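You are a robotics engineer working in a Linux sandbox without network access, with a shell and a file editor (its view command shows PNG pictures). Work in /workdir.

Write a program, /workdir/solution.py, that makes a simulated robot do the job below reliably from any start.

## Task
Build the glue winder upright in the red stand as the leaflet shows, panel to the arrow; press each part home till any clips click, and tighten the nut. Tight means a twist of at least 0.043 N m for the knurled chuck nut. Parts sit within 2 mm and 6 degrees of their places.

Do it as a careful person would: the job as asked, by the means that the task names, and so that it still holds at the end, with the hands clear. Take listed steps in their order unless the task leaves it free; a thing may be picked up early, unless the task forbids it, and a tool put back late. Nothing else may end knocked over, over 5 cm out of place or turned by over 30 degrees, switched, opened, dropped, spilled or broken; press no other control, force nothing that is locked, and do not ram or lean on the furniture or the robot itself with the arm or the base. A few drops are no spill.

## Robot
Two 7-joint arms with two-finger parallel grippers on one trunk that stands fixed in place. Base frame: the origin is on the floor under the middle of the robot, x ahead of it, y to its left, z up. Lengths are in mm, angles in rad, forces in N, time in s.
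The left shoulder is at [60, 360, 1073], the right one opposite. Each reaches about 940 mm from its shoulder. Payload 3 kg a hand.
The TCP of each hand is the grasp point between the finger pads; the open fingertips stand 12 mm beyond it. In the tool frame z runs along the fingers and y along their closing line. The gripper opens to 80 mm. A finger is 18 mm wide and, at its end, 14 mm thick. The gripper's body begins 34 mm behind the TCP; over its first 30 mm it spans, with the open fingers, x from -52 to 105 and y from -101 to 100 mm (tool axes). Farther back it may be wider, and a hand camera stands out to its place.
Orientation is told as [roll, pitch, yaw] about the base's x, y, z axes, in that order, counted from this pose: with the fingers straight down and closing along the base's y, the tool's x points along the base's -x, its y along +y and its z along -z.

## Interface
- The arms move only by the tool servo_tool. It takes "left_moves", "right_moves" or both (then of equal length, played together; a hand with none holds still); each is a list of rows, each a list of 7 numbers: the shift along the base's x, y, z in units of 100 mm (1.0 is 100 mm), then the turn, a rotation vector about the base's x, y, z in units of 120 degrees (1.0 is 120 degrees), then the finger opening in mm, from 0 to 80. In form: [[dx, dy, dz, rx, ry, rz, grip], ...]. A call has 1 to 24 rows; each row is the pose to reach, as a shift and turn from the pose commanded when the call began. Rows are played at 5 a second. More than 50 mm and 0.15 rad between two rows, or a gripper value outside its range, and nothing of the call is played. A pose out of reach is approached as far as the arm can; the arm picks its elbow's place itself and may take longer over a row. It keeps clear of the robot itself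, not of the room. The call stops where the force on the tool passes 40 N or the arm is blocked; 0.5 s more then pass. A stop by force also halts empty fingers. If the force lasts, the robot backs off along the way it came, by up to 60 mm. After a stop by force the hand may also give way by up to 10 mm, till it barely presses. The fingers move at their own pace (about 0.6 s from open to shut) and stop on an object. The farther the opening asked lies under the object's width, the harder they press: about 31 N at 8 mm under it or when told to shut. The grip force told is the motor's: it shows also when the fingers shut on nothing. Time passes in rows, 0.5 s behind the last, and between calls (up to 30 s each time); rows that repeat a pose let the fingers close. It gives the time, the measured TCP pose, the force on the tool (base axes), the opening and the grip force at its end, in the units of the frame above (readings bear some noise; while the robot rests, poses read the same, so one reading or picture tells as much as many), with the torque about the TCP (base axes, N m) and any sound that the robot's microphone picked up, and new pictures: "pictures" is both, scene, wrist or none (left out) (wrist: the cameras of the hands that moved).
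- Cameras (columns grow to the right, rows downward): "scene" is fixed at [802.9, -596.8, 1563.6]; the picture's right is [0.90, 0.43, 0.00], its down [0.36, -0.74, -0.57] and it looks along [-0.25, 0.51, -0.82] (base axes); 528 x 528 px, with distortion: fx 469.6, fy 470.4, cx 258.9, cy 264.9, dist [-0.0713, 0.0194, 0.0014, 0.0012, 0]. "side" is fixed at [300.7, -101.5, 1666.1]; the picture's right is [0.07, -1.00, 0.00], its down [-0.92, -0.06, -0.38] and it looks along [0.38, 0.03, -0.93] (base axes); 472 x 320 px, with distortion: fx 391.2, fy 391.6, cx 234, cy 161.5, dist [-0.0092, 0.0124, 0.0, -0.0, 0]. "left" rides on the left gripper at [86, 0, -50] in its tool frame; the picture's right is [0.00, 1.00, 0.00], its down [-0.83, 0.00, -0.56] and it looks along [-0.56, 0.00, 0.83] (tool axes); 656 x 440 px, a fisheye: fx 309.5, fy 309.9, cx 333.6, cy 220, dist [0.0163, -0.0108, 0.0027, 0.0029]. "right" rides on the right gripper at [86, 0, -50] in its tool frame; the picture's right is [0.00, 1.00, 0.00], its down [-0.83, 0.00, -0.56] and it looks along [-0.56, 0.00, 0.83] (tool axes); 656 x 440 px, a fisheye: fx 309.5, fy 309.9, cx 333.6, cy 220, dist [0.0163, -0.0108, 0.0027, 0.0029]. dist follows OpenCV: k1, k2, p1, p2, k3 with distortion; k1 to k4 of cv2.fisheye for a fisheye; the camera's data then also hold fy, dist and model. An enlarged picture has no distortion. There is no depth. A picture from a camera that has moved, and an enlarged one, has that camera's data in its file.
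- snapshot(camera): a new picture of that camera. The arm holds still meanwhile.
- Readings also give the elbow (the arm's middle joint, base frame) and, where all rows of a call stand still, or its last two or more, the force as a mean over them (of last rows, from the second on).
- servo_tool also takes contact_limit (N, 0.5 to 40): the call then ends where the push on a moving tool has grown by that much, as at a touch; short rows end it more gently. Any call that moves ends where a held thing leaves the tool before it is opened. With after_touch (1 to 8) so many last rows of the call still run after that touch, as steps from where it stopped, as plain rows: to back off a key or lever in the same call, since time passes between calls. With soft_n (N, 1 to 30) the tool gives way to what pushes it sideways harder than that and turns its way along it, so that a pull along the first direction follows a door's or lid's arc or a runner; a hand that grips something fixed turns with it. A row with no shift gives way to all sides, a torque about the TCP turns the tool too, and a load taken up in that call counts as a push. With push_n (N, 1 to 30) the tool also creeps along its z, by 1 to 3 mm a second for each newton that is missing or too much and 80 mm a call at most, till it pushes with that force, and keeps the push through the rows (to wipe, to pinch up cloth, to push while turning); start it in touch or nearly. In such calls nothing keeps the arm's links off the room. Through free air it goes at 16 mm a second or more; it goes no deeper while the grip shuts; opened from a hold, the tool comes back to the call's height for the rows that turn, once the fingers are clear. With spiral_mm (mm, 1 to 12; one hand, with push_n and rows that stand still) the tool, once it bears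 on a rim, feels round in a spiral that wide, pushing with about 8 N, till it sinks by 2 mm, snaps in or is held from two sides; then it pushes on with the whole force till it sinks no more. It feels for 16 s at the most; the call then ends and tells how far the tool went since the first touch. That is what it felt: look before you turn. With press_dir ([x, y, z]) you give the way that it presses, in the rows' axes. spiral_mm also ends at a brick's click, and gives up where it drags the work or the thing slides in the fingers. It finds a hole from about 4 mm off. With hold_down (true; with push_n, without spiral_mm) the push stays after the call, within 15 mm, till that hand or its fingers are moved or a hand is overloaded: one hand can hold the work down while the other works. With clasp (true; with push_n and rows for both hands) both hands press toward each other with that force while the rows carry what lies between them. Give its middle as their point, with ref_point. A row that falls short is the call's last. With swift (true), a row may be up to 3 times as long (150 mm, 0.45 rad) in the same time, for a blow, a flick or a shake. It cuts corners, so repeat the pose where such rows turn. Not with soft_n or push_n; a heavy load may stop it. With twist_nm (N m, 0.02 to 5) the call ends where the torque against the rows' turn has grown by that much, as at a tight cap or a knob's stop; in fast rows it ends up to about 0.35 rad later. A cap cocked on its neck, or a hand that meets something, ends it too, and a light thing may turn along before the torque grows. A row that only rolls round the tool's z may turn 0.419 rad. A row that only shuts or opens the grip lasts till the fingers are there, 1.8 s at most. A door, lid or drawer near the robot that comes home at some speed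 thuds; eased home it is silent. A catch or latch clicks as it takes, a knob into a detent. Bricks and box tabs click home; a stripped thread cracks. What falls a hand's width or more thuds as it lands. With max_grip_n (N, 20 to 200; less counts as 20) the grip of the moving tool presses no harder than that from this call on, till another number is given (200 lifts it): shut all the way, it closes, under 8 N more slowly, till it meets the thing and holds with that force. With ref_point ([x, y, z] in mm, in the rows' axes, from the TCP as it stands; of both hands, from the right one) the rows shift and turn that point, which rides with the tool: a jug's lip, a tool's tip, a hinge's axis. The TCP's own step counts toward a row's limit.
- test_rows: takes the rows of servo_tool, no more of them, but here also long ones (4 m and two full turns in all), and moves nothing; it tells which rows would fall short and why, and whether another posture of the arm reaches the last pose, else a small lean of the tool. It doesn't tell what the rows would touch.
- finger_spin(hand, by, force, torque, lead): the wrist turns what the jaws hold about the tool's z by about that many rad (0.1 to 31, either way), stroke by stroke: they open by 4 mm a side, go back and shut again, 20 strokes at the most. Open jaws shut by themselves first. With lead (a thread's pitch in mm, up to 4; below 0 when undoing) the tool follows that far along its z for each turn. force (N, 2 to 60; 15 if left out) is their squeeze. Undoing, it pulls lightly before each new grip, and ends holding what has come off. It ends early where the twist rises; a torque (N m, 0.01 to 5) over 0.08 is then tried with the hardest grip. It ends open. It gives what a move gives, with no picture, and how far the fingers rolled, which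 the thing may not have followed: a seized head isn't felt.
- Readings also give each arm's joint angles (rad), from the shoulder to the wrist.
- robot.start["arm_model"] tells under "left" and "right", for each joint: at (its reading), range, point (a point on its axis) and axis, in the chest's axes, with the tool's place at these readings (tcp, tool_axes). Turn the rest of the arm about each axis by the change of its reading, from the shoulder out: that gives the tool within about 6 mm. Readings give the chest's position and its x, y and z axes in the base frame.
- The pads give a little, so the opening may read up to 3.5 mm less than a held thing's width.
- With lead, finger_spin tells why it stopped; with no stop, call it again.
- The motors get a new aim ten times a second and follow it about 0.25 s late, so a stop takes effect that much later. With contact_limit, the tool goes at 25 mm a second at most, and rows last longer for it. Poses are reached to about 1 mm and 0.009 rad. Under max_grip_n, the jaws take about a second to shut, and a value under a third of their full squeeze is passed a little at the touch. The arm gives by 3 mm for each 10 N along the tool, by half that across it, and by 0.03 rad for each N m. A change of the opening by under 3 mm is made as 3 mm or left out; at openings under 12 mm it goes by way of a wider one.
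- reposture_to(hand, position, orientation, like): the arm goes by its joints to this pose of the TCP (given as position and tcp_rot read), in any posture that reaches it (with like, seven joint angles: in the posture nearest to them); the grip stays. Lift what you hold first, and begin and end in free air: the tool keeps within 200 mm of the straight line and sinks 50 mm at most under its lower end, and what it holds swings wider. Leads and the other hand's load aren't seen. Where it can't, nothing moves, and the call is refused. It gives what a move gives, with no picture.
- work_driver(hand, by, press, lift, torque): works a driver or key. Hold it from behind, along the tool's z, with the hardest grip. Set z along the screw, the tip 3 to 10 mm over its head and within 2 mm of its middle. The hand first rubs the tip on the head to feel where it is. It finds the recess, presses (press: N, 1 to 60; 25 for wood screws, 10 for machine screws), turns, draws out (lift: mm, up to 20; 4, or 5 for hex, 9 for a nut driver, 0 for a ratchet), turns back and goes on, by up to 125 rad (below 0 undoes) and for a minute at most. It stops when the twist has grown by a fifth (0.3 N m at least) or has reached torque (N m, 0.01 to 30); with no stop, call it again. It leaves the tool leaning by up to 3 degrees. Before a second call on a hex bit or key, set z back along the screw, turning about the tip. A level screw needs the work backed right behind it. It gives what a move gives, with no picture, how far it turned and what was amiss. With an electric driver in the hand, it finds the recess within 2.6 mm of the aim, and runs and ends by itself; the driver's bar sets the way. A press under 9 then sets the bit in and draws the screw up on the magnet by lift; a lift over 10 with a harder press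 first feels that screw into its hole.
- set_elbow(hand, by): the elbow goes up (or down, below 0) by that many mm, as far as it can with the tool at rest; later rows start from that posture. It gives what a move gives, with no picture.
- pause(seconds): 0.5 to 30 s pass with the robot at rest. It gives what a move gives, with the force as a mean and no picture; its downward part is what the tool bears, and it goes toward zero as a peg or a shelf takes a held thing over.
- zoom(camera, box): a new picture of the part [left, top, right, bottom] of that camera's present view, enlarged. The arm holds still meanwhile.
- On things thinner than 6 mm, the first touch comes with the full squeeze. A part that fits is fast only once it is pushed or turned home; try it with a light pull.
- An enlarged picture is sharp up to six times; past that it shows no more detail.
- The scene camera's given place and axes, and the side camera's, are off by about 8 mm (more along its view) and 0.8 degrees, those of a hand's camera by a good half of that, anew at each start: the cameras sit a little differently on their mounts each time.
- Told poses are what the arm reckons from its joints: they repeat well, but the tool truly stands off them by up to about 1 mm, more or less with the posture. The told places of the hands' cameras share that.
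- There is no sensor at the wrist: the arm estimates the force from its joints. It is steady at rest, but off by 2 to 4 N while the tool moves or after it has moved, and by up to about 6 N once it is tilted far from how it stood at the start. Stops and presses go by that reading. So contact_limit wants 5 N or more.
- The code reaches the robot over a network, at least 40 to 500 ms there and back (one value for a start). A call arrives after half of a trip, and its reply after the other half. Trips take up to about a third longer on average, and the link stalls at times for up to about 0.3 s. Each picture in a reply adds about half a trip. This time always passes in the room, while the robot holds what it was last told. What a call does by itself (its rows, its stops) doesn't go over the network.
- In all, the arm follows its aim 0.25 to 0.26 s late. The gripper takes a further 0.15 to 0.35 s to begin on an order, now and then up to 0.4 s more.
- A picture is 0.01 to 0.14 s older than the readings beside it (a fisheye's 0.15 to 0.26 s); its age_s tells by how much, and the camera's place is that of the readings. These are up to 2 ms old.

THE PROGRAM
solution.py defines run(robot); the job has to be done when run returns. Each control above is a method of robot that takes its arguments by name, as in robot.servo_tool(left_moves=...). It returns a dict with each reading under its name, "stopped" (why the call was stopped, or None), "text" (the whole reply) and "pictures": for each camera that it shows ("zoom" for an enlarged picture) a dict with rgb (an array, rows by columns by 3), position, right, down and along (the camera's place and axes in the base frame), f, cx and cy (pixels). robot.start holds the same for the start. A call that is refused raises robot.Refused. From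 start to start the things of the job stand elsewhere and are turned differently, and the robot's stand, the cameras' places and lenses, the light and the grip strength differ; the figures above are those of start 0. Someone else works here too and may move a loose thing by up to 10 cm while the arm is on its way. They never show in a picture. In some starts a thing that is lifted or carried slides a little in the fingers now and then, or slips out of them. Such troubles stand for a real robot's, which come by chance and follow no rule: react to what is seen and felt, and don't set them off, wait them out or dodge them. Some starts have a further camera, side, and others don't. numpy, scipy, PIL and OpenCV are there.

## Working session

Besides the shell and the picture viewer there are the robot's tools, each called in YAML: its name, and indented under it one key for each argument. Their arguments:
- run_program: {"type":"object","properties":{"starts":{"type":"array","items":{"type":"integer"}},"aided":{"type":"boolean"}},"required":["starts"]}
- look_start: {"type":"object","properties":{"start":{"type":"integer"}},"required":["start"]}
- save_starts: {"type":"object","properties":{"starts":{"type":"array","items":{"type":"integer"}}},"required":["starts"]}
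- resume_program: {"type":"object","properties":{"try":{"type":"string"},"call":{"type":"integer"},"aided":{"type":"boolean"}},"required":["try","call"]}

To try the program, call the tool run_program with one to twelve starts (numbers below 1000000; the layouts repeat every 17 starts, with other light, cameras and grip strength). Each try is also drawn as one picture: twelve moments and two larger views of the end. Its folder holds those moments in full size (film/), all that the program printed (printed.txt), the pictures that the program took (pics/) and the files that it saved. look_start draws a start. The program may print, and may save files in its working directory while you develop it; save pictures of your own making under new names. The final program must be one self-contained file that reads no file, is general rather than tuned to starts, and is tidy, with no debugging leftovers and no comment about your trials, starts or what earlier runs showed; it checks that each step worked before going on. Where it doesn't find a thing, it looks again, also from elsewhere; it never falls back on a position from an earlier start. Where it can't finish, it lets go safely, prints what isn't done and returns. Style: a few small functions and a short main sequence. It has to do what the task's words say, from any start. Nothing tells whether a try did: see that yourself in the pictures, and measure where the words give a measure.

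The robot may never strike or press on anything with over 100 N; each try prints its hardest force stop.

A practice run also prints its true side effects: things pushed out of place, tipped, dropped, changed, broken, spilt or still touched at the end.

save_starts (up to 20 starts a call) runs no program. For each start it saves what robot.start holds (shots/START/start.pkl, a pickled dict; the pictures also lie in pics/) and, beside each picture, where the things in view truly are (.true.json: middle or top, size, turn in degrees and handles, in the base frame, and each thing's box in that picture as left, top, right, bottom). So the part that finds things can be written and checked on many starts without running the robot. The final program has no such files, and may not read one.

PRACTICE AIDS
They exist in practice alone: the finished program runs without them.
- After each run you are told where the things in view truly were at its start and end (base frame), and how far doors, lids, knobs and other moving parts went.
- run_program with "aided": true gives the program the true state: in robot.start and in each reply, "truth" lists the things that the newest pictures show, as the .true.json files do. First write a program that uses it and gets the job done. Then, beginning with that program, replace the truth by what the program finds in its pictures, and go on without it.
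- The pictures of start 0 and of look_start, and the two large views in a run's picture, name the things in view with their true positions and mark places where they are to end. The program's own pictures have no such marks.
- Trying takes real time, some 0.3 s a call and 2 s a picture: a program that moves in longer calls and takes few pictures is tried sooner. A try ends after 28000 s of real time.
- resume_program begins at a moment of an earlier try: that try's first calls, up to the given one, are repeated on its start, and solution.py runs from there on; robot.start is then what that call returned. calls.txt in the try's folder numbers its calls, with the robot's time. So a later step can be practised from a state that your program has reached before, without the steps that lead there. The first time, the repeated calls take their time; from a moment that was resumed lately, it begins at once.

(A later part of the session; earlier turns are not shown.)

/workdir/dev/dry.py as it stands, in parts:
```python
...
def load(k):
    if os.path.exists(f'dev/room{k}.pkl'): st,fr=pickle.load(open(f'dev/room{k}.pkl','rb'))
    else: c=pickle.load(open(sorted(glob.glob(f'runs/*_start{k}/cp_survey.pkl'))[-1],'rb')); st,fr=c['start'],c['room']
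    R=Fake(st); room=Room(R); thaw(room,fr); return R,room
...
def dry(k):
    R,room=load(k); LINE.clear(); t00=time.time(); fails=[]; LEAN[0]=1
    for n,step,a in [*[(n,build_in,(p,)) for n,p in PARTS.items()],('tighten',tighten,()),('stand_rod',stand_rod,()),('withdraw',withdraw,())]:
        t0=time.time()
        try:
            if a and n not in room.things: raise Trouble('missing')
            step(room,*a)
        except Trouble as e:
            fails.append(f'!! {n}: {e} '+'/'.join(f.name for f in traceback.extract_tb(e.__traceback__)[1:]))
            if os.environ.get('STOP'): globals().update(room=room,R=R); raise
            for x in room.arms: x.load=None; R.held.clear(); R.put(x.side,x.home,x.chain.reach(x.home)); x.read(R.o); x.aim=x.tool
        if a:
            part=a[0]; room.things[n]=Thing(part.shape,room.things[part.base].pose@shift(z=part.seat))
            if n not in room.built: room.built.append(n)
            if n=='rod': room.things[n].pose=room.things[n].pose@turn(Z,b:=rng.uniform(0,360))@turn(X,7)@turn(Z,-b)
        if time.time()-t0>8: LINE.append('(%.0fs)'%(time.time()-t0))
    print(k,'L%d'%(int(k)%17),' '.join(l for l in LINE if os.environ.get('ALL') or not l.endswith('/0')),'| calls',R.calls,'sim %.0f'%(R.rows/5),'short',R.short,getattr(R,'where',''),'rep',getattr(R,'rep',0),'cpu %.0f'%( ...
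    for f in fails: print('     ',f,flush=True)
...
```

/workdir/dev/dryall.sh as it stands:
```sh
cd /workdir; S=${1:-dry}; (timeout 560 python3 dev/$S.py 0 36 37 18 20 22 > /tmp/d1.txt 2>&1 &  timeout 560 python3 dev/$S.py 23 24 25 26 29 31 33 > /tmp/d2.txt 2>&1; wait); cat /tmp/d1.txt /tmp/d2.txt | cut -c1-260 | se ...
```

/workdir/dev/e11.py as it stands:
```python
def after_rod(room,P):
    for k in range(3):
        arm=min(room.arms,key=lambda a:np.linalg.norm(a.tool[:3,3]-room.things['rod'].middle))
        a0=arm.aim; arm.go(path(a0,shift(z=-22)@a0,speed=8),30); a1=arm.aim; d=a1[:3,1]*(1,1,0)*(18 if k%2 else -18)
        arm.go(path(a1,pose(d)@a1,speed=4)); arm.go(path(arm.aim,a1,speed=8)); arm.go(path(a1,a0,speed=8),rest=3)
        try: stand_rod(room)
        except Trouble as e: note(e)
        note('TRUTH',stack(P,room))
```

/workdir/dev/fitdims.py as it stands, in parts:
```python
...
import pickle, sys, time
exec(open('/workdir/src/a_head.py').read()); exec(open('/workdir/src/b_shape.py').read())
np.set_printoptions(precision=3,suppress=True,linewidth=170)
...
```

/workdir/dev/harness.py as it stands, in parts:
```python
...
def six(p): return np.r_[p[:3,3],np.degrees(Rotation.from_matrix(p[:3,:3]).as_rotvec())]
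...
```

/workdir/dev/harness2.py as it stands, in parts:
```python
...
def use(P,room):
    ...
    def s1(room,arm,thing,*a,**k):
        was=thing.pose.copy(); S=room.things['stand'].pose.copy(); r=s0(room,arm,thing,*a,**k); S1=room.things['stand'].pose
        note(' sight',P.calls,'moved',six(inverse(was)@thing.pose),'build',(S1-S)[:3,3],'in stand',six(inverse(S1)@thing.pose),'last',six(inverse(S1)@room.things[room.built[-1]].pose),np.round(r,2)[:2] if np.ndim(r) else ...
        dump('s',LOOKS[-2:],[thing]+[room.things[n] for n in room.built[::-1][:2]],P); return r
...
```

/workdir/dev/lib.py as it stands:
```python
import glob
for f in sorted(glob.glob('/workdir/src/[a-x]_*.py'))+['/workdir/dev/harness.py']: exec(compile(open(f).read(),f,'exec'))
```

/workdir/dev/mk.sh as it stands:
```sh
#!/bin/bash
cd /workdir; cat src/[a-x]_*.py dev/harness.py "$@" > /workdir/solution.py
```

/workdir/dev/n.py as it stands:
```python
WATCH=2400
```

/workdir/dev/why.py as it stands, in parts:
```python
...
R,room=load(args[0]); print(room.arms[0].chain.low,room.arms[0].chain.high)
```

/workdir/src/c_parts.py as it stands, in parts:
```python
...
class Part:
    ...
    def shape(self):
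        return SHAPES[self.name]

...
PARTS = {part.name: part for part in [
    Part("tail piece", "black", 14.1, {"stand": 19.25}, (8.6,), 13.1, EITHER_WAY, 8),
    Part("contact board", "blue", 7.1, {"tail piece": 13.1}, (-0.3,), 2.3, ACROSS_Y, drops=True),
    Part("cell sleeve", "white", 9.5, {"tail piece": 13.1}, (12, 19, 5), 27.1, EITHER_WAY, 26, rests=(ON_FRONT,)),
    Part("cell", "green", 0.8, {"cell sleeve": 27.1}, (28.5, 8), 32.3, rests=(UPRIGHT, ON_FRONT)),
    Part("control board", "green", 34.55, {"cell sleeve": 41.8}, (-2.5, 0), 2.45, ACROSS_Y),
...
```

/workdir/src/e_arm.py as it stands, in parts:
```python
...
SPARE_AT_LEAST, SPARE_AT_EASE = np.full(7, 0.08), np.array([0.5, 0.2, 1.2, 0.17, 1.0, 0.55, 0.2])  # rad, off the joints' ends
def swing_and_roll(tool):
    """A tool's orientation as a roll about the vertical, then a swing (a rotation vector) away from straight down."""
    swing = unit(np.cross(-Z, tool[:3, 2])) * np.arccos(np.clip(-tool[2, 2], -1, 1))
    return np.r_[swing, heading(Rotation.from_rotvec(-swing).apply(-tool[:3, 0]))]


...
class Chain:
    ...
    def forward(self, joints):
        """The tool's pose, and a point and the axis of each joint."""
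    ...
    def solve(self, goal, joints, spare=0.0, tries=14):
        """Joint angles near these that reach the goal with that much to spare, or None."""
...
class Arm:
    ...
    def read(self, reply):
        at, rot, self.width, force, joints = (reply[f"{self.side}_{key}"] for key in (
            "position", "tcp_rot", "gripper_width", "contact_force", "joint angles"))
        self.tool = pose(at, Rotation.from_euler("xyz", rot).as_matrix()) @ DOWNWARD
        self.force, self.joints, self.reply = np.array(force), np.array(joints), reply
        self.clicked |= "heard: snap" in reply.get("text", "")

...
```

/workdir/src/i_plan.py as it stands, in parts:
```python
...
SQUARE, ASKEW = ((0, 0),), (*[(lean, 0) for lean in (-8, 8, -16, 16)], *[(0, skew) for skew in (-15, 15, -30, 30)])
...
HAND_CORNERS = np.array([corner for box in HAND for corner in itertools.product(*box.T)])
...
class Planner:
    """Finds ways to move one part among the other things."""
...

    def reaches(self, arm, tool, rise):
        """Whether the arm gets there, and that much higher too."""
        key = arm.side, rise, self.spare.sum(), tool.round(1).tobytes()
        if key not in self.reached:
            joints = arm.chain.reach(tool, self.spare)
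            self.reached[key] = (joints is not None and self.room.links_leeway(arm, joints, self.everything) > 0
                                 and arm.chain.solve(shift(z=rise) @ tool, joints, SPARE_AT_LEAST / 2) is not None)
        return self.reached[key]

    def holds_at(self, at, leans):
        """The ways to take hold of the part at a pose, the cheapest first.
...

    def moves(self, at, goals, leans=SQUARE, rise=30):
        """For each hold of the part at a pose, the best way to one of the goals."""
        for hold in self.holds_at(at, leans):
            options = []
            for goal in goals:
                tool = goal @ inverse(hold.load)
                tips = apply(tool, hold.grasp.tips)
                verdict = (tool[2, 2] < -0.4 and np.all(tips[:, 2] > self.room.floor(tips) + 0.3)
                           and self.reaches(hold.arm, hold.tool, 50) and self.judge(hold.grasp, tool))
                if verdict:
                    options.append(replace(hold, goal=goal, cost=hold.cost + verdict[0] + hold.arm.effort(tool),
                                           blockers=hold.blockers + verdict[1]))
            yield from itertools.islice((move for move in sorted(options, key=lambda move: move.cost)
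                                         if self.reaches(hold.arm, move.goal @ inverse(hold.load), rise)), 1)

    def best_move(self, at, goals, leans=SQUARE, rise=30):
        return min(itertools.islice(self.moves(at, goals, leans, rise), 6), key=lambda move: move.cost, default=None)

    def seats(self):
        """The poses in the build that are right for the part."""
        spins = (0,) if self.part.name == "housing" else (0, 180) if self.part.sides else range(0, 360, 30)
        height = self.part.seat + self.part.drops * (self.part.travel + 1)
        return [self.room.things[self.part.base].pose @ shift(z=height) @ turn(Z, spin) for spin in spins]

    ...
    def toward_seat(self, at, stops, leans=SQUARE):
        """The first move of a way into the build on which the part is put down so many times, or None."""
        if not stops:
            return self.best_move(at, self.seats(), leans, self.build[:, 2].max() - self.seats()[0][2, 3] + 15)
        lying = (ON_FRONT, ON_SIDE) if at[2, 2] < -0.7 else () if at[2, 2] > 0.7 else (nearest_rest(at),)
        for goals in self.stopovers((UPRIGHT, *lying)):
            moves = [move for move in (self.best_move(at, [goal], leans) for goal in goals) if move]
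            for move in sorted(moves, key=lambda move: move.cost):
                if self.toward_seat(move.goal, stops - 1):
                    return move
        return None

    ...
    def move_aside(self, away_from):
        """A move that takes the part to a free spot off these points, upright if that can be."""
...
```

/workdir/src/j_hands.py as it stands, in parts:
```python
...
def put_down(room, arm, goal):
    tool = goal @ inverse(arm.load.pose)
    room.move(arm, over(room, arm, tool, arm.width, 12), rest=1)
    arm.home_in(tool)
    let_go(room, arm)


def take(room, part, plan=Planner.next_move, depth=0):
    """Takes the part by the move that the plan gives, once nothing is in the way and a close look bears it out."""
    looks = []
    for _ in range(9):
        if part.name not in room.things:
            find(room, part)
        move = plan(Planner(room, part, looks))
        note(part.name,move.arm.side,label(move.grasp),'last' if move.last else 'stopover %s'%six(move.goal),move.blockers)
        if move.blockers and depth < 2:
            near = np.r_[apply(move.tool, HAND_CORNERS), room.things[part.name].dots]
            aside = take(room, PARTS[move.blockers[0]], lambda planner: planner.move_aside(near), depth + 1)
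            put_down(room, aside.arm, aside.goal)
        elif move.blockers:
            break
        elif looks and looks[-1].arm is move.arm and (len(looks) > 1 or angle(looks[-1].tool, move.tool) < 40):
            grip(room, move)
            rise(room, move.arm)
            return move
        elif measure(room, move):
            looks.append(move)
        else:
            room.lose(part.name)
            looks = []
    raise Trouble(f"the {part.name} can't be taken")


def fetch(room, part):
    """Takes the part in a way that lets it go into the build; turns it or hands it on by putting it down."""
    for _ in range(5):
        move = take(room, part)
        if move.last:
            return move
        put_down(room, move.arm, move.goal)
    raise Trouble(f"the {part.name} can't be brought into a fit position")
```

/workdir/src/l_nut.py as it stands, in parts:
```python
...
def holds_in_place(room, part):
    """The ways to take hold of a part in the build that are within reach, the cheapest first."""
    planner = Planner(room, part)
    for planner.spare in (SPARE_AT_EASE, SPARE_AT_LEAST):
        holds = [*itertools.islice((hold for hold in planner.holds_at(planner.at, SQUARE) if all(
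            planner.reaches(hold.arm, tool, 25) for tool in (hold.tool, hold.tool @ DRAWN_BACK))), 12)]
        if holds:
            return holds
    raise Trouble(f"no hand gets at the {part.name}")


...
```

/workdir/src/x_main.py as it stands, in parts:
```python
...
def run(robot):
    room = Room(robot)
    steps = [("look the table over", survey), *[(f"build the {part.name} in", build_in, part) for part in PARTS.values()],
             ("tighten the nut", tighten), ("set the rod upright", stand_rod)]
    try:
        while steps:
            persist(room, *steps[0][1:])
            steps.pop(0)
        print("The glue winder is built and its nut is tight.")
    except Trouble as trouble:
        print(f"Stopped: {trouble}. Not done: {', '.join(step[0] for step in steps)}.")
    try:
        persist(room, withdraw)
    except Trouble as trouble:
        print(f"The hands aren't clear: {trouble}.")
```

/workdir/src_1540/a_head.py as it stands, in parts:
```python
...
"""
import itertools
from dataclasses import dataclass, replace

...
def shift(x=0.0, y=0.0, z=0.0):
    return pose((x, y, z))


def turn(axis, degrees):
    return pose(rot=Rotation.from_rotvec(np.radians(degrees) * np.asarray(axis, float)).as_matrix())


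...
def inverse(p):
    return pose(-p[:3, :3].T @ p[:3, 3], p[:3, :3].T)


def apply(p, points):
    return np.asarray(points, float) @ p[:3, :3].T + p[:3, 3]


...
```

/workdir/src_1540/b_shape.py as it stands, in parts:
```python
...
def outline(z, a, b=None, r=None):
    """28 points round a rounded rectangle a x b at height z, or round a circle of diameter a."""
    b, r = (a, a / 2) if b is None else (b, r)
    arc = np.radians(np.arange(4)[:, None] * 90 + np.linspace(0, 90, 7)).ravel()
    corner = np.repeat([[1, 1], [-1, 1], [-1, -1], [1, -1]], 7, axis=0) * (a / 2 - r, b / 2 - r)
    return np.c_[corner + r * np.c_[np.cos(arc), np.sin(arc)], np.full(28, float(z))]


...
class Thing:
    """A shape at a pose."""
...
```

```bash
cd /workdir; cat dev/why2.py; dev/mk.sh dev/harness2.py dev/n.py dev/w.py dev/e11.py; (timeout 250 python3 dev/why.py 29 > /tmp/w29.txt 2>&1;  timeout 250 python3 dev/why2.py 31:chuck > /tmp/w31.txt 2>&1) > /dev/null 2>&1 &
```

```text
import sys; args=sys.argv[1:]; sys.argv=sys.argv[:1]
exec(open('dev/dry.py').read())
for a in args:
    k,n=a.split(':'); n=[x for x in PARTS if x.startswith(n)][0]; R,room=load(k); part=PARTS[n]
    for m,p in PARTS.items():
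        if m==n: break
        room.things[m]=Thing(p.shape,room.things[p.base].pose@shift(z=p.seat)); room.built.append(m)
    pl=Planner(room,part); at=pl.at; th=room.things[n]; S=room.things['stand'].pose
    print('==',k,n,'mid',th.middle,'in stand',apply(inverse(S),th.middle),'axis',at[:3,2],'x',at[:3,0],'low %.1f'%np.min(th.dots[:,2]-room.floor(th.dots,-2)))
    seen=collections.defaultdict(list)
    for g in grasps_of(part,SQUARE):
        r=g.on(room,at,0.7+min(0,np.min(th.dots[:,2]-room.floor(th.dots,-2))))
        tool=at@g.pose
        if abs(tool[2,1])>.35 or tool[2,2]>-.4: continue
        tag=label(g)
        if not r: seen['notfirm'].append(tag); continue
        tool=r[0]; c=apply(tool,HAND_CORNERS)
        if gap(HAND,tool,th.dots)<=4: w='self'
        elif np.min(c[:,2]-room.floor(c,15))<4: w='headroom'
        elif not pl.judge(g,tool): w='hit '+','.join(m for m,t in room.things.items() if m!=n and m not in pl.loose and (gap(HAND,tool,t.dots)<6 or gap(g.boxes,tool,t.dots)<.4))
        else:
            pl.spare=SPARE_AT_LEAST; w='OK '+','.join(a.side for a in room.arms if pl.reaches(a,tool,50))+str(pl.judge(g,tool)[1])
        seen[w].append(tag)
    for w,t in seen.items(): print('  ',w,len(t),' '.join(t[:9]))
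```

resume_program:
  try: "029_start35"
  call: 571
  aided: true

```text
start 35: the program ran to its end; ended at 1569 s after 195 calls; force stops 0; side effects: gr rod is still touched; picture: runs/037_start35/film.png
truly, at the start (base frame, mm): tail piece middle [670.0, 6.0, 747.0], turned 102.0 degrees; blue contact board middle [433.0, -62.0, 754.0], turned -45.0 degrees; round cell middle [594.0, 131.0, 757.0], turned 142.0 degrees; green control board middle [474.0, 78.0, 754.0], turned -45.0 degrees; drive motor middle [565.0, -134.0, 751.0], turned -22.0 degrees; gearbox middle [478.0, -109.0, 761.0], turned -44.0 degrees; ball bearing middle [586.0, -212.0, 755.0], turned -46.0 degrees; collet middle [491.0, -149.0, 746.0], turned -90.0 degrees; winding rod middle [726.0, -77.0, 792.0], turned -46.0 degrees; cell sleeve middle [600.0, 55.0, 755.0], turned 46.0 degrees; motor mount middle [419.0, -134.0, 747.0], turned 114.0 degrees; tool housing middle [687.0, -137.0, 758.0], turned -136.0 degrees; nose piece middle [635.0, -262.0, 756.0], turned -46.0 degrees; chuck body middle [515.0, -135.0, 746.0], turned -129.0 degrees; knurled chuck nut middle [528.0, -251.0, 748.0], turned -159.0 degrees; leaflet middle [787.0, 145.0, 873.0], turned -48.0 degrees
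truly, at the end (base frame, mm): collet middle [594.0, -63.0, 875.0], turned -73.0 degrees; winding rod middle [596.0, -64.0, 916.0], turned -50.0 degrees; tool housing middle [594.0, -64.0, 807.0], turned -46.0 degrees; nose piece middle [594.0, -64.0, 853.0], turned -46.0 degrees; chuck body middle [594.0, -63.0, 868.0], turned -120.0 degrees; knurled chuck nut middle [594.0, -63.0, 877.0], turned -73.0 degrees; grey parts board middle [681.0, -169.0, 754.0], turned -46.0 degrees; grey parts board middle [477.0, 32.0, 746.0], turned -45.0 degrees; leaflet middle [787.0, 145.0, 873.0], turned -48.0 degrees; new battery middle [856.0, -255.0, 756.0], turned -45.0 degrees; battery board middle [856.0, -255.0, 746.0], turned -45.0 degrees
truly, parts that move: door lever turns from 0 (shut) to 40 (open) degrees: -0 at the start, -0 to -0 on the way, -0 at the end; door turns from 0 (shut) to 100 (open) degrees: 0 at the start, 0 to 0 on the way, 0 at the end
CRASH nut KeyError('rod')
```

```bash
cd /workdir; sed -n '/checkpoint collet/,$p' runs/037_start35/log.txt | grep -v "press gone" | cut -c1-190; cat /tmp/w29.txt /tmp/w31.txt
```

```text
checkpoint collet call 618 t None cpu 8 MB 287
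rod right 30/0 last []
 measure rod True moved [ 0.4  -0.39  2.46] 1.3 [726.35 -77.13 745.78   0.     0.    -5.29] low 0.13 vs truth [ 0.35 -0.14  0.88] yaw -46.0 tilt 1.0
rod right 30/0 last []
    home_in [1.35 0.14 2.47] [2.1 0.7 1.9] None
    home_in [-0.15  0.04 -0.33] [ 1.5 -0.6  2.2] None
  width 1.3 of 1.9 35.3
 sight 632 moved [-1.17 -0.44 -0.38 -0.54  1.13  0.18] build [-0.58  0.66  0.61] in stand [  1.85  -1.62 147.33   1.66   5.76  30.24] last [ -0.39  -0.57 127.5    1.3    5.21  -0.07] 0.55
 sight 635 moved [-0.    0.03 -0.21  0.06  0.    0.17] build [-0.13 -0.14  0.14] in stand [  1.25  -0.83 143.41   2.59   4.67  30.19] last [ -0.38  -0.59 127.55   1.31   5.16  -0.07] 0.56
  peck collet [ 0.47  0.51 10.63 -0.05 -0.03 30.28] h -2.52 [1.1 0.8 2.3]
   press from 4.22
 sight 647 moved [ 0.72 -0.35  0.35  0.81  2.8   0.16] build [0.   0.04 0.02] in stand [ -0.09  -0.55 128.57   2.65   7.61  30.38] last [ -0.38  -0.47 127.57   1.28   5.16  -0.07] 0.53
SEATED rod [ 0.2  -0.05  0.62  0.02  2.91 30.43] 0.53 
TRUTH chuc [  0.6  -0.8 127.5]/0 coll [  0.6  -0.8 134.5]/6 rod [  7.   -1.7 174.5]/8
checkpoint rod call 647 t None cpu 16 MB 310
nut right 300/40 last []
 measure nut True moved [-0.13 -0.2   0.  ] 3.3 [ 527.79 -250.34  739.35    0.     -0.     -1.41] low -1.31 vs truth [-0.21  0.66 -0.85] yaw -159.0 tilt 0.0
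nut right 300/40 last []
    home_in [1.14 0.64 1.97] [1.7 0.3 2.6] None
    home_in [ 0.44 -0.16  0.37] [1.4 1.4 1.4] None
    home_in [ 0.04  0.04 -0.23] [-0.3  1.1  1.5] None
  width 15.0 of 15.9 34.7
 sight 663 moved [-1.1   2.29 -0.89 -3.13 -2.75 -1.08] build [-0.23 -0.06  0.07] in stand [ 12.    -2.62 237.43  12.78  -2.63 147.81] last [ -0.07  -0.72 128.56   0.29   8.11  -0.24] 0.46
 sight 666 moved [-0.05  0.1  -0.01  0.45  0.23 -1.42] build [-0.32 -0.47 -0.42] in stand [ 11.16  -1.47 209.43  10.41   3.25 147.22] last [ -0.08  -0.57 128.55   0.45   8.24  -0.25] 0.58
  peck rod [  0.56   0.25  74.95   0.17  -0.22 147.61] h -3.55 [-0.3 -1.   3.4]
 sight 673 moved [-0.05 -0.    0.87 -0.01  0.26  2.66] build [0.03 0.04 0.41] in stand [  0.62  -0.75 140.32  -0.52  -0.03 149.73] last [ -0.04  -0.6  128.55   0.38   8.18  -0.24] 0.54
  peck chuck body [  0.45   0.5   15.66  -0.25  -0.29 149.81] h -3.04 [ 1.1 -1.7  2.8]
   press from 2.36
 sight 682 moved [ 0.82  0.4  -0.13 -0.21  0.32  2.97] build [ 0.38  0.4  -0.29] in stand [  0.39   0.44 131.47  -0.44  -0.21 152.81] last [  0.01  -0.7  128.54   0.29   8.13  -0.24] 0.53
SEATED nut [ -0.23   0.58   0.18  -0.79  -0.33 152.83] 0.53 
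TRUTH coll [  0.7   0.7 134.7]/2 rod [ -2.1  -0.8 175.7]/5 nut [  0.7   0.7 139.7]/0
checkpoint nut call 682 t None cpu 30 MB 310
 sight 686 moved [ 0.18  0.08  0.21 -0.87  0.01 -0.33] build [-0.1  -0.33  0.13] in stand [  0.53   0.35 131.37  -0.65  -0.39  44.59] last [  0.53   0.35 131.37  -0.65  -0.39  44.59] 0.61
SEATED nut [-0.    0.26  0.01 -0.79 -0.64 44.61] 0.61 
  spanner right 30/40 60.0 120 0.0
   turned 120 [15.0, 15.0] [ 0.59 -0.28  1.1 ] [-0.1  0.5  5.1]
   turned 240 [14.8, 14.8] [ 0.29 -0.48  0.65] [-0.4 -0.1  4.4]
   turned 360 [15.6, 15.6] [0.39 0.02 1.4 ] [ 0.  -0.9  6.5]
   turned 480 [14.8, 14.6] [-0.11 -0.28  0.55] [-1.8 -0.5  4.9]
   turned 600 [15.4, 15.2] [0.89 0.12 1.6 ] [ 0.5 -0.6  4.3]
   turned 720 [15.4, 15.4] [0.09 0.22 1.35] [ 0.7 -1.2  4.7]
   turned 840 [14.6, 14.6] [0.39 0.32 0.2 ] [-0.2 -0.5  3. ]
   turned 960 [15.6, 15.6] [ 0.19 -0.48  0.95] [-0.7 -0.6  3.4]
   turned 975 [15.4, 15.4] [ 0.52 -0.26  1.08] [-0.2 -2.2  4.7]
   turned 990 [15.4, 15.4, 15.4] [0.23 0.03 1.11] [ 0.  -1.5  5.6]
   turned 1005 [15.4, 15.4, 15.4, 15.4] [-0.16  0.28  1.14] [ 0.  -1.6  4.9]
   turned 1020 [15.4, 15.4, 15.4, 15.4, 15.4] [0.69 0.17 1.27] [-0.6 -1.4  4.9]
   turned 1035 [15.4, 15.4, 15.4, 15.4, 15.4, 15.4] [0.6  0.36 1.2 ] [ 0.4 -0.8  5.6]
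   turned 1050 [15.4, 15.4, 15.4, 15.4, 15.4, 15.4, 15.4] [ 0.71 -0.4   1.03] [0.2 0.2 5.7]
   turned 1065 [15.4, 15.4, 15.4, 15.4, 15.4, 15.4, 15.4, 15.4] [ 0.8  -0.07  1.17] [ 0.6 -0.1  5.7]
   turned 1080 [15.4, 15.4, 15.4, 15.4, 15.4, 15.4, 15.4, 15.4, 15.4] [ 1.19 -0.28  1.2 ] [0.1 0.4 6. ]
   turned 1095 [14.6, 14.6] [-0.38 -0.16  0.9 ] [0.4 0.1 5.2]
   turned 1110 [14.6, 14.6, 14.6] [ 0.03 -0.17  1.1 ] [ 0.4 -1.4  4.6]
   turned 1125 [14.6, 14.6, 14.6, 15.4] [-0.46 -0.02  1.  ] [ 0.3 -0.4  5.6]
   turned 1140 [14.8, 14.6] [-0.28  0.24  0.6 ] [-1.1 -1.8  5.6]
   turned 1155 [14.8, 14.6, 14.6] [-0.37  0.53  0.8 ] [ 0.3 -0.1  6. ]
   turned 1170 [14.8, 14.6, 14.6, 15.4] [-0.46 -0.42  0.6 ] [-0.3  0.7  3.9]
 sight 748 moved [-0.36  0.44 -0.68  0.98 -0.57  1.1 ] build [-0.2   0.51 -0.51] in stand [  0.47  -0.07 128.94   1.34  -0.22  46.02] last [  0.47  -0.07 128.94   1.34  -0.22  46.02] 0.60
SEATED nut [-0.11  0.02 -2.36  1.26 -0.47 46.05] 0.60 
TRUTH coll [  1.   -0.6 135.1]/2 rod [  3.9   0.7 176.1]/4 nut [  1.   -0.6 137.1]/0
checkpoint tighten call 748 t None cpu 34 MB 310
  refold right [-1.47  0.81  2.24  2.29 -0.25  2.06  0.58] [ 0.36 -0.48  0.13  2.48  0.07  1.13 -0.07]
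 sight 756 moved [-0.25  0.07  0.8   1.77  3.39 -0.2 ] build [ 0.32 -0.09  0.73] in stand [  0.05  -0.37 128.17   0.53   3.85  44.71] last [  0.34  -0.06 129.01   1.12  -0.18  46.03] 0.38
  rod stands [593.79 -63.27 868.8    1.77   3.39  -0.2 ]
    home_in [-0.12 -0.49  1.92] [ 1.2 -0.4  4. ] None
    home_in [-0.12 -0.19  0.52] [0.1 0.  2.1] None
    home_in [ 0.08 -0.49 -0.48] [1.3 0.6 2.5] None
    home_in [-0.42  0.51  0.62] [ 0.5 -0.1  2.5] None
    home_in [ 0.38 -0.59 -0.48] [0.7 0.1 2.3] None
    home_in [-0.22  0.71  0.42] [ 0.4 -0.5  0.9] None
  width 1.3 of 1.9 35.1
 sight 766 moved [ 0.05  0.11 -0.4  -0.25  0.53 -0.26] build [ 0.17  0.46 -0.42] in stand [ -0.67  -0.34 127.94   0.13   4.34  44.28] last [  0.09  -0.07 128.99   0.95  -0.22  46.04] 0.36
Traceback (most recent call last):
  File "solution.py", line 2014, in run
    try: _run(robot)
         ~~~~^^^^^^^
  File "solution.py", line 1888, in run
    persist(room, *steps[0][1:])
    ~~~~~~~^^^^^^^^^^^^^^^^^^^^^
  File "solution.py", line 2006, in p1
    else: p0(room,step,*a)
          ~~^^^^^^^^^^^^^^
  File "solution.py", line 1842, in persist
    return step(room, *arguments)
  File "solution.py", line 1809, in stand_rod
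    if sight_in_build(room, arm, part, held) > WELL_SEEN:
       ~~~~~~~~~~~~~~^^^^^^^^^^^^^^^^^^^^^^^
  File "solution.py", line 1522, in sight_in_build
    return sight(room, arm, thing, apply(thing.pose, 36 * Z), 52, (3, 3, 0.05))
  File "solution.py", line 1989, in s1
    dump('s',LOOKS[-2:],[thing]+[room.things[n] for n in room.built[::-1][:2]],P); return r
                                 ~~~~~~~~~~~^^^
KeyError: 'rod'

29 L12 cele:l270/-50 houg:r270/-60L-16S0>up (27s) chuy:rendL-16S0>lay chuy:l90/-50 colt:l270/-15 nutt:r240/40 arcr120 | calls 349 sim 760 short 0  rep 1 cpu 63
[-2.82 -1.69 -2.82  0.6  -2.82 -0.54 -3.61] [2.82 1.69 2.82 3.   2.82 3.08 2.04]
== 31 chuck body mid [ 581.78 -384.32  753.08] in stand [69.56  5.75 11.27] axis [-0.35  0.93 -0.14] x [-0.93 -0.36 -0.02] low 2.1
   headroom 13 90/40 90/45 90/50 90/60 90/150 270/-150 270/-45 270/-40 end
   hit cell sleeve,cell,control board,motor mount,motor,gearbox,bearing,housing,nose piece 6 90/75 90/90 270/-90 270/-75 end end
   hit motor mount,motor,gearbox,bearing,housing,nose piece 1 90/105
   notfirm 4 90/120 90/135 270/-135 270/-120
   hit motor mount,housing 1 270/-105
   hit stand,tail piece,contact board,cell sleeve,cell,control board,motor mount,motor,gearbox,bearing,housing,nose piece 1 270/-60
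   hit stand,bolts,tail piece,contact board,cell sleeve,cell,control board,motor mount,motor,gearbox,bearing,housing,nose piece 1 270/-50
   hit tail piece,cell sleeve,cell,control board,motor mount,motor,gearbox,bearing,housing,nose piece,rod 2 end end
   hit housing 1 end
```

```bash
cd /workdir; python3 - <<'E'
def sub(f,a,b):
    s=open(f).read(); assert s.count(a)==1,(f,a,s.count(a)); open(f,'w').write(s.replace(a,b))
sub('dev/harness2.py',"[room.things[n] for n in room.built[::-1][:2]]","[room.things[n] for n in room.built[::-1] if n in room.things and room.things[n] is not thing][:2]")
sub('dev/harness2.py',"six(inverse(S1)@room.things[room.built[-1]].pose)","six(inverse(S1)@room.things[[n for n in room.built if n in room.things][-1]].pose)")
sub('src/a_head.py','import itertools\n','import contextlib\nimport copy\nimport itertools\n')
sub('src/j_hands.py','''            near = np.r_[apply(move.tool, HAND_CORNERS), room.things[part.name].dots]
            aside = take(room, PARTS[move.blockers[0]], lambda planner: planner.move_aside(near), depth + 1)
            put_down(room, aside.arm, aside.goal)
''','''            put_aside(room, PARTS[move.blockers[0]], np.r_[apply(move.tool, HAND_CORNERS), room.things[part.name].dots], depth + 1)
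''')
sub('src/j_hands.py','''def fetch(room, part):''','''def put_aside(room, part, away_from, depth=0):
    move = take(room, part, lambda planner: planner.move_aside(away_from), depth)
    put_down(room, move.arm, move.goal)


def clear_round_stand(room):
    """Puts those parts aside which no hand would get at once the build has grown as far as their turn."""
    future, stand = copy.copy(room), room.things["stand"]
    future.things, future.built = dict(room.things), list(room.built)
    for part in PARTS.values():
        if part.name in room.things and np.linalg.norm(room.things[part.name].middle - stand.middle) < 130:
            future.things[part.name] = room.things[part.name]
            planner = Planner(future, part)
            planner.spare = SPARE_AT_LEAST
            if not any(planner.reaches(hold.arm, hold.tool, 50) for hold in planner.holds_at(planner.at, SQUARE)):
                put_aside(room, part, apply(stand.pose, outline(0, 140)))
        future.things[part.name] = Thing(part.shape, future.things[part.base].pose @ shift(z=part.seat))
        future.built.append(part.name)


def fetch(room, part):''')
sub('src/x_main.py','''[("look the table over", survey), *[''','''[("look the table over", survey), ("clear round the stand", clear_round_stand),
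             *[''')
sub('dev/dry.py',"in [*[(n,build_in","in [('clear',clear_round_stand,()),*[(n,build_in")
E
sed -i 's/^import contextlib\n//' src/a_head.py; bash dev/dryall.sh
```

```text
0 L0 houg:l90/90L16S0>lay cele:l90/60 cell:l270/60 mott:l0/-15L16S0 houg:l270/-50 chuy:r90/-90>lay chuy:r90/-50 nutt:r0/40 arcr120 | calls 356 sim 764 short 0 rep 0 cpu 42
36 L2 cele:l90/60 geax:r90/15 houg:r270/-90L16S0>lay houg:l270/-60 chuy:r90/-60 colt:r210/15 (14s) nutt:r330/40 (13s) arcr120 | calls 347 sim 754 short 6 refold_for rep 1 cpu 56
37 L3 houg:l270/-50>up cele:l270/-45 chuy:r90/-60 nutt:r210/40 arcr120 | calls 339 sim 739 short 0 rep 0 cpu 37
18 L1 colt:r150/0>up chuy:r270/90>lay cele:l270/-45 houg:r90/90>lay houg:l90/60 chuy:l90/-45 nutt:r150/40 (10s) arcr120 | calls 362 sim 778 short 0 rep 1 cpu 47
20 L3 houg:l90/60>up cele:l270/-45 chuy:r90/-60 nutt:r210/40 arcr120 | calls 333 sim 718 short 0 rep 0 cpu 32
22 L5 cele:l270/-45 houg:l270/-60 chuy:l90/-60 nutt:l60/15>up nutt:l60/40 (31s) arcl120 | calls 335 sim 723 short 0 rep 1 cpu 59
23 L6 cele:l270/-90>lay cele:l90/60 houg:l90/60 chuy:r90/-60 rodd:l30/-15 nutt:l90/40 arcl120 | calls 336 sim 720 short 0 rep 0 cpu 39
24 L7 cell:r180/0>up cele:r90/60L-16S0>up houg:r90/105>lay houg:l90/60>up (14s) chuy:lend>lay chuy:r90/-50 colt:r330/-15 nutt:r180/40 (10s) arcr112 | calls 376 sim 824 short 0 rep 0 cpu 58
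25 L8 cele:r90/120>lay chuy:r270/90>lay cele:l90/60 geax:r0/30 houg:r270/-90>lay houg:r270/-50 chuy:r270/90>lay chuy:l270/60 (11s) nutt:r210/40 (10s) arcr120 | calls 381 sim 845 short 0 rep 1 cpu 62
26 L9 cele:l90/60 houg:l270/-105>lay houg:l90/60 chuy:r270/60 nutt:r150/40 (13s) arcr120 | calls 340 sim 747 short 0 rep 1 cpu 53
29 L12 cele:l270/-50 houg:r270/-60L-16S0>up (27s) chuy:rendL-16S0>lay chuy:l90/-50 colt:l270/-15 nutt:r240/40 (8s) arcl120 | calls 336 sim 726 short 0 rep 1 cpu 68
 !! nut: the right arm finds no clear way build_in/hold_over/move
31 L14 chuy:r270/90>lay motr:r180/0>up cele:l270/-45 mott:r90/-15 motr:r90/50 geax:r180/30 houg:r270/-90>lay houg:r270/-60 chuy:l90/-50 nutt:r60/40 arcr120 | calls 370 sim 798 short 0 rep 0 cpu 37
33 L16 cele:r90/90>lay cele:r90/60 houg:r90/90>lay houg:r270/-60 chuy:r90/-90>lay chuy:r90/-50 nutt:r330/40 arcr120 | calls 377 sim 813 short 0 rep 0 cpu 41
```

```bash
cd /workdir; (SEED=1 timeout 250 python3 dev/why.py 29; SEED=3 timeout 250 python3 dev/why.py 29) 2>&1 | cut -c1-220 > /tmp/a1 & (SEED=2 timeout 250 python3 dev/why.py 29; SEED=4 timeout 250 python3 dev/why.py 29) 2>&1 | cut -c1-220; wait; cat /tmp/a1
```

```text
FAIL right from [622. -60. 786.] [ -0.11  -0.69   0.   171.  ] j [ 0.59  0.67 -0.11  1.95 -1.69  0.35 -0.87] 
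   to [687. -16. 994.] [-0.67  0.1   0.   92.57] j None gap 7.5 False
     turns 0 ik at 14/16 lim [3] [ 0.67  1.01 -0.06  0.68 -0.44  1.87 -1.11] mingap -5.7
     turns 1 ik at 17/43 lim [6] [ 0.    0.66  0.68  1.79 -1.13  1.01 -3.61] mingap -18.5
     turns -1 ik at 41/65 lim [6] [ 1.51  1.3  -1.41  1.48  0.79  1.3   2.04] mingap -13.0
29 L12 cele:l270/-50 houg:r270/-60L-16S0>up (28s) chuy:rendL-16S0>lay chuy:l90/-50 colt:l270/-15 nutt:r240/40 (8s) arcl120 | calls 336 sim 723 short 0  rep 1 cpu 68
      !! nut: the right arm finds no clear way build_in/hold_over/move/move
[-2.82 -1.69 -2.82  0.6  -2.82 -0.54 -3.61] [2.82 1.69 2.82 3.   2.82 3.08 2.04]
FAIL right from [622. -61. 784.] [ -0.11  -0.69   0.   171.  ] j [ 0.56  0.67 -0.08  1.95 -1.7   0.37 -0.87] 
   to [687. -10. 996.] [-0.73  0.1   0.   92.53] j None gap 8.0 False
     turns 0 ik at 13/16 lim [] [ 0.66  0.91  0.01  0.89 -0.52  1.74 -1.12] mingap -6.7
     turns 1 ik at 17/43 lim [6] [ 0.02  0.67  0.67  1.77 -1.13  1.04 -3.61] mingap -17.3
     turns -1 ik at 41/65 lim [6] [ 1.5   1.36 -1.46  1.44  0.81  1.36  2.04] mingap -12.2
29 L12 cele:l270/-50 houg:r270/-60L-16S0>up (28s) chuy:rendL-16S0>lay chuy:l90/-50 colt:l270/-15 nutt:r240/40 arcl120 | calls 336 sim 724 short 0  rep 1 cpu 69
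      !! nut: the right arm finds no clear way build_in/hold_over/move/move
[-2.82 -1.69 -2.82  0.6  -2.82 -0.54 -3.61] [2.82 1.69 2.82 3.   2.82 3.08 2.04]
29 L12 cele:l270/-50 houg:r270/-60L-16S0>up (28s) chuy:rendL-16S0>lay chuy:l90/-50 colt:l270/-15 nutt:r240/40 arcr120 | calls 349 sim 759 short 0  rep 1 cpu 64
[-2.82 -1.69 -2.82  0.6  -2.82 -0.54 -3.61] [2.82 1.69 2.82 3.   2.82 3.08 2.04]
FAIL right from [622. -60. 786.] [ -0.11  -0.69   0.   171.  ] j [ 0.56  0.67 -0.08  1.95 -1.7   0.36 -0.88] 
   to [681.  -5. 994.] [  0.25   0.63  -0.   -32.46] j None gap 7.8 False
     turns 0 ik at 16/27 lim [6] [-0.44  1.26  1.43  1.51 -1.1   1.42 -3.61] mingap -13.2
     turns 1 ik at 17/76 lim [6] [-0.01  0.6   0.53  1.96 -1.12  0.53 -3.57] mingap -19.8
     turns -1 ik at 29/33 lim [] [0.37 0.96 0.06 0.76 0.35 1.81 0.67] mingap -20.4
29 L12 cele:l270/-50 houg:r270/-60L-16S0>up (28s) chuy:rendL-16S0>lay chuy:l90/-50 colt:l270/-15 nutt:r240/40 (8s) arcl120 | calls 336 sim 724 short 0  rep 1 cpu 68
      !! nut: the right arm finds no clear way build_in/hold_over/move/move
[-2.82 -1.69 -2.82  0.6  -2.82 -0.54 -3.61] [2.82 1.69 2.82 3.   2.82 3.08 2.04]
```

```bash
cd /workdir; python3 - <<'E'
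def sub(f,a,b):
    s=open(f).read(); assert s.count(a)==1,(f,a,s.count(a)); open(f,'w').write(s.replace(a,b))
f='src/i_plan.py'
sub(f,'''    def reaches(self, arm, tool, rise):
        """Whether the arm gets there, and that much higher too."""
        key = arm.side, rise, self.spare.sum(), tool.round(1).tobytes()''','''    def reaches(self, arm, tool, lift=shift(z=50)):
        """Whether the arm gets there, and so lifted too."""
        key = arm.side, lift.tobytes(), self.spare.sum(), tool.round(1).tobytes()''')
sub(f,'arm.chain.solve(shift(z=rise) @ tool,','arm.chain.solve(lift @ tool,')
sub(f,'def moves(self, at, goals, leans=SQUARE, rise=30):','def moves(self, at, goals, leans, lift):')
sub(f,'self.reaches(hold.arm, hold.tool, 50)','self.reaches(hold.arm, hold.tool)')
sub(f,'move.goal @ inverse(hold.load), rise)), 1)','move.goal @ inverse(hold.load), lift)), 1)')
sub(f,'''    def best_move(self, at, goals, leans=SQUARE, rise=30):
        return min(itertools.islice(self.moves(at, goals, leans, rise), 6),''','''    def best_move(self, at, goals, leans=SQUARE, lift=shift(z=30)):
        return min(itertools.islice(self.moves(at, goals, leans, lift), 6),''')
sub(f,'''            return self.best_move(at, self.seats(), leans, self.build[:, 2].max() - self.seats()[0][2, 3] + 15)
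''','''            seats, top = self.seats(), self.room.things[list(self.part.gates)[0]]
            return self.best_move(at, seats, leans, top.pose @ shift(z=top.shape.high[2] + 20) @ inverse(seats[0]))
''')
sub('src/j_hands.py','planner.reaches(hold.arm, hold.tool, 50)','planner.reaches(hold.arm, hold.tool)')
sub('src/l_nut.py','planner.reaches(hold.arm, tool, 25)','planner.reaches(hold.arm, tool, shift(z=25))')
E
sed -i 's/pl.reaches(a,tool,50)/pl.reaches(a,tool)/' dev/why2.py
(SEED=1 timeout 280 python3 dev/why.py 29 22; SEED=3 timeout 250 python3 dev/why.py 29) 2>&1 | cut -c1-220 > /tmp/a1 & (SEED=2 timeout 280 python3 dev/why.py 29 24; SEED=4 timeout 250 python3 dev/why.py 29) 2>&1 | cut -c1-220; wait; cat /tmp/a1
```

```text
29 L12 cele:l270/-50 houg:r270/-60L-16S0>up (31s) chuy:rendL-16S0>lay chuy:l90/-50 colt:l270/-15 nutt:r240/40 arcr120 | calls 350 sim 762 short 0  rep 1 cpu 73
24 L7 cell:r180/0>up cele:r90/60L-16S0>up houg:r90/105>lay houg:l90/60>up (14s) chuy:lend>lay chuy:r90/-50 colt:r330/-15 nutt:r180/40 (9s) arcr120 | calls 385 sim 839 short 209 refold_for rep 1 cpu 58
[-2.82 -1.69 -2.82  0.6  -2.82 -0.54 -3.61] [2.82 1.69 2.82 3.   2.82 3.08 2.04]
29 L12 cele:l270/-50 houg:r270/-60L-16S0>up (27s) chuy:rendL-16S0>lay chuy:l90/-50 colt:l270/-15 nutt:r240/40 arcr120 | calls 350 sim 764 short 0  rep 1 cpu 65
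[-2.82 -1.69 -2.82  0.6  -2.82 -0.54 -3.61] [2.82 1.69 2.82 3.   2.82 3.08 2.04]
29 L12 cele:l270/-50 houg:r270/-60L-16S0>up (31s) chuy:rendL-16S0>lay chuy:l90/-50 colt:l270/-15 nutt:r240/40 arcr120 | calls 349 sim 759 short 0  rep 1 cpu 72
22 L5 cele:l270/-45 houg:l270/-60 chuy:l90/-60 nutt:l60/0>up nutt:l60/40 (31s) arcl120 | calls 333 sim 720 short 0  rep 1 cpu 60
[-2.82 -1.69 -2.82  0.6  -2.82 -0.54 -3.61] [2.82 1.69 2.82 3.   2.82 3.08 2.04]
29 L12 cele:l270/-50 houg:r270/-60L-16S0>up (27s) chuy:rendL-16S0>lay chuy:l90/-50 colt:l270/-15 nutt:r240/40 arcr119 | calls 349 sim 759 short 0  rep 1 cpu 65
[-2.82 -1.69 -2.82  0.6  -2.82 -0.54 -3.61] [2.82 1.69 2.82 3.   2.82 3.08 2.04]
```

```bash
cd /workdir; tail -5 runs/037_start35/calls.txt | cut -c1-300; cat > /tmp/t.py <<'E'
import sys; sys.argv=sys.argv[:1]
exec(open('dev/dry.py').read())
R,room=load('35'); a=room.arms[1]
for j in ([-1.47,0.81,2.24,2.29,-0.25,2.06,0.58],[-1.62,0.76,2.27,2.31,-0.07,1.92,0.8]):
    t,p,ax=a.chain.forward(np.array(j)); print(t[:3,3],swing_and_roll(t),p[[0,3,4]])
E
timeout 60 python3 /tmp/t.py
```

```text
762 1565.3 s servo_tool
763 1566.7 s servo_tool
764 1568.4 s servo_tool
765 1568.6 s zoom
766 1568.9 s zoom
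[ 292.89 -232.8  1144.13] [-0.35  0.6   0.   30.13] [[  60.   -359.9  1072.7 ]
 [ 143.74 -545.98 1327.71]
 [ 382.93 -235.24 1350.23]]
[ 291.68 -211.23 1148.31] [-0.11  0.7   0.    9.18] [[  60.   -359.9  1072.7 ]
 [ 114.13 -541.97 1338.39]
 [ 388.07 -260.57 1345.46]]
```

View /workdir/runs/037_start35/film.png

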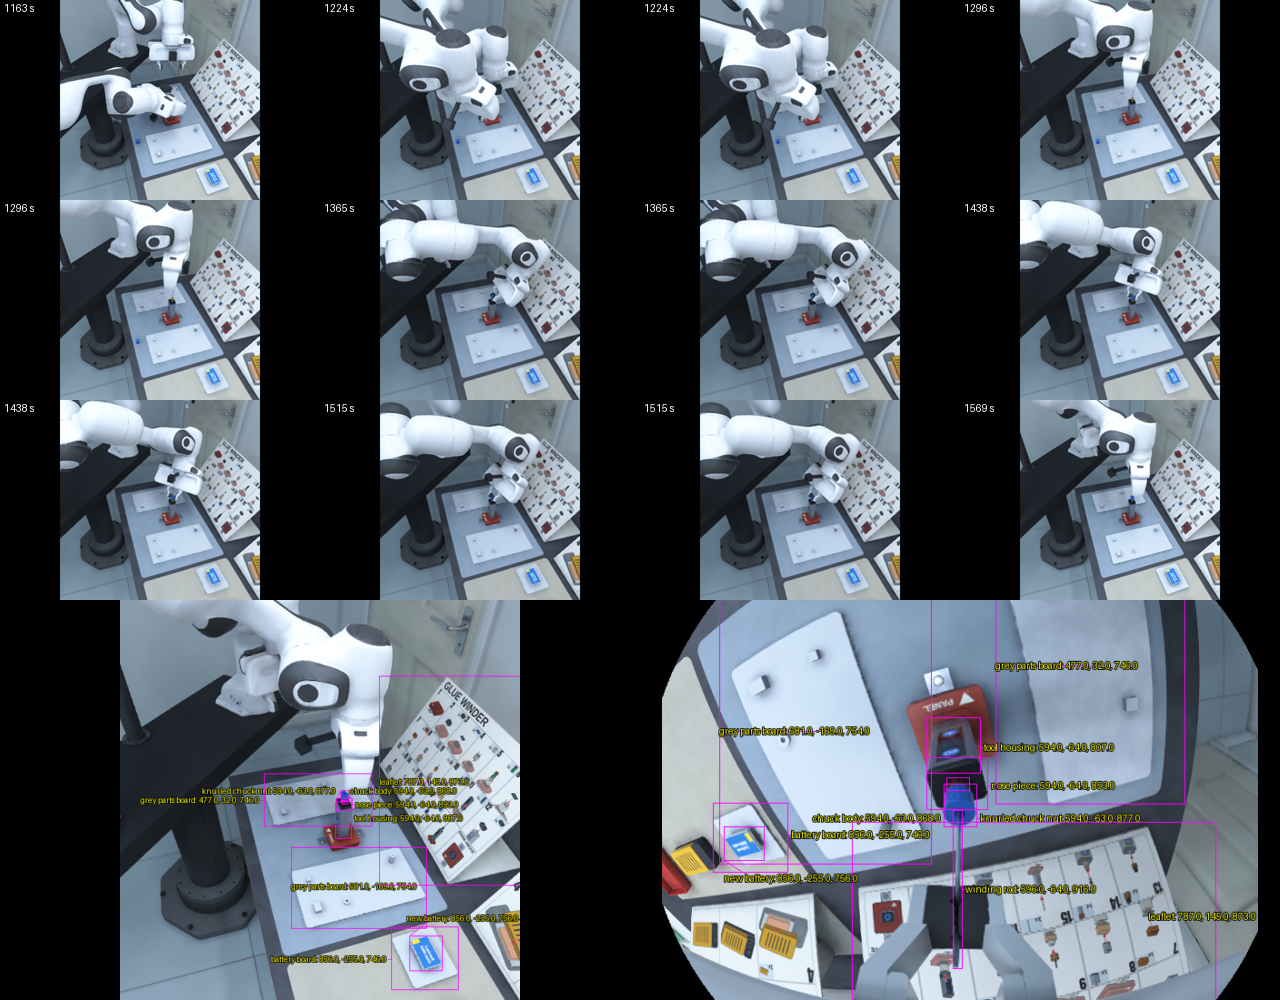

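```bash
cd /workdir; echo "WATCH=5400" > dev/n.py; dev/mk.sh dev/harness2.py dev/n.py dev/w.py; python3 -c "import ast;ast.parse(open('solution.py').read())"; df -h /workdir | tail -1; free -m
```

```text
/dev/vda        252G  5.5G   76G   7% /
               total        used        free      shared  buff/cache   available
Mem:            3984         375        3526          13         311        3609
Swap:              0           0           0
```

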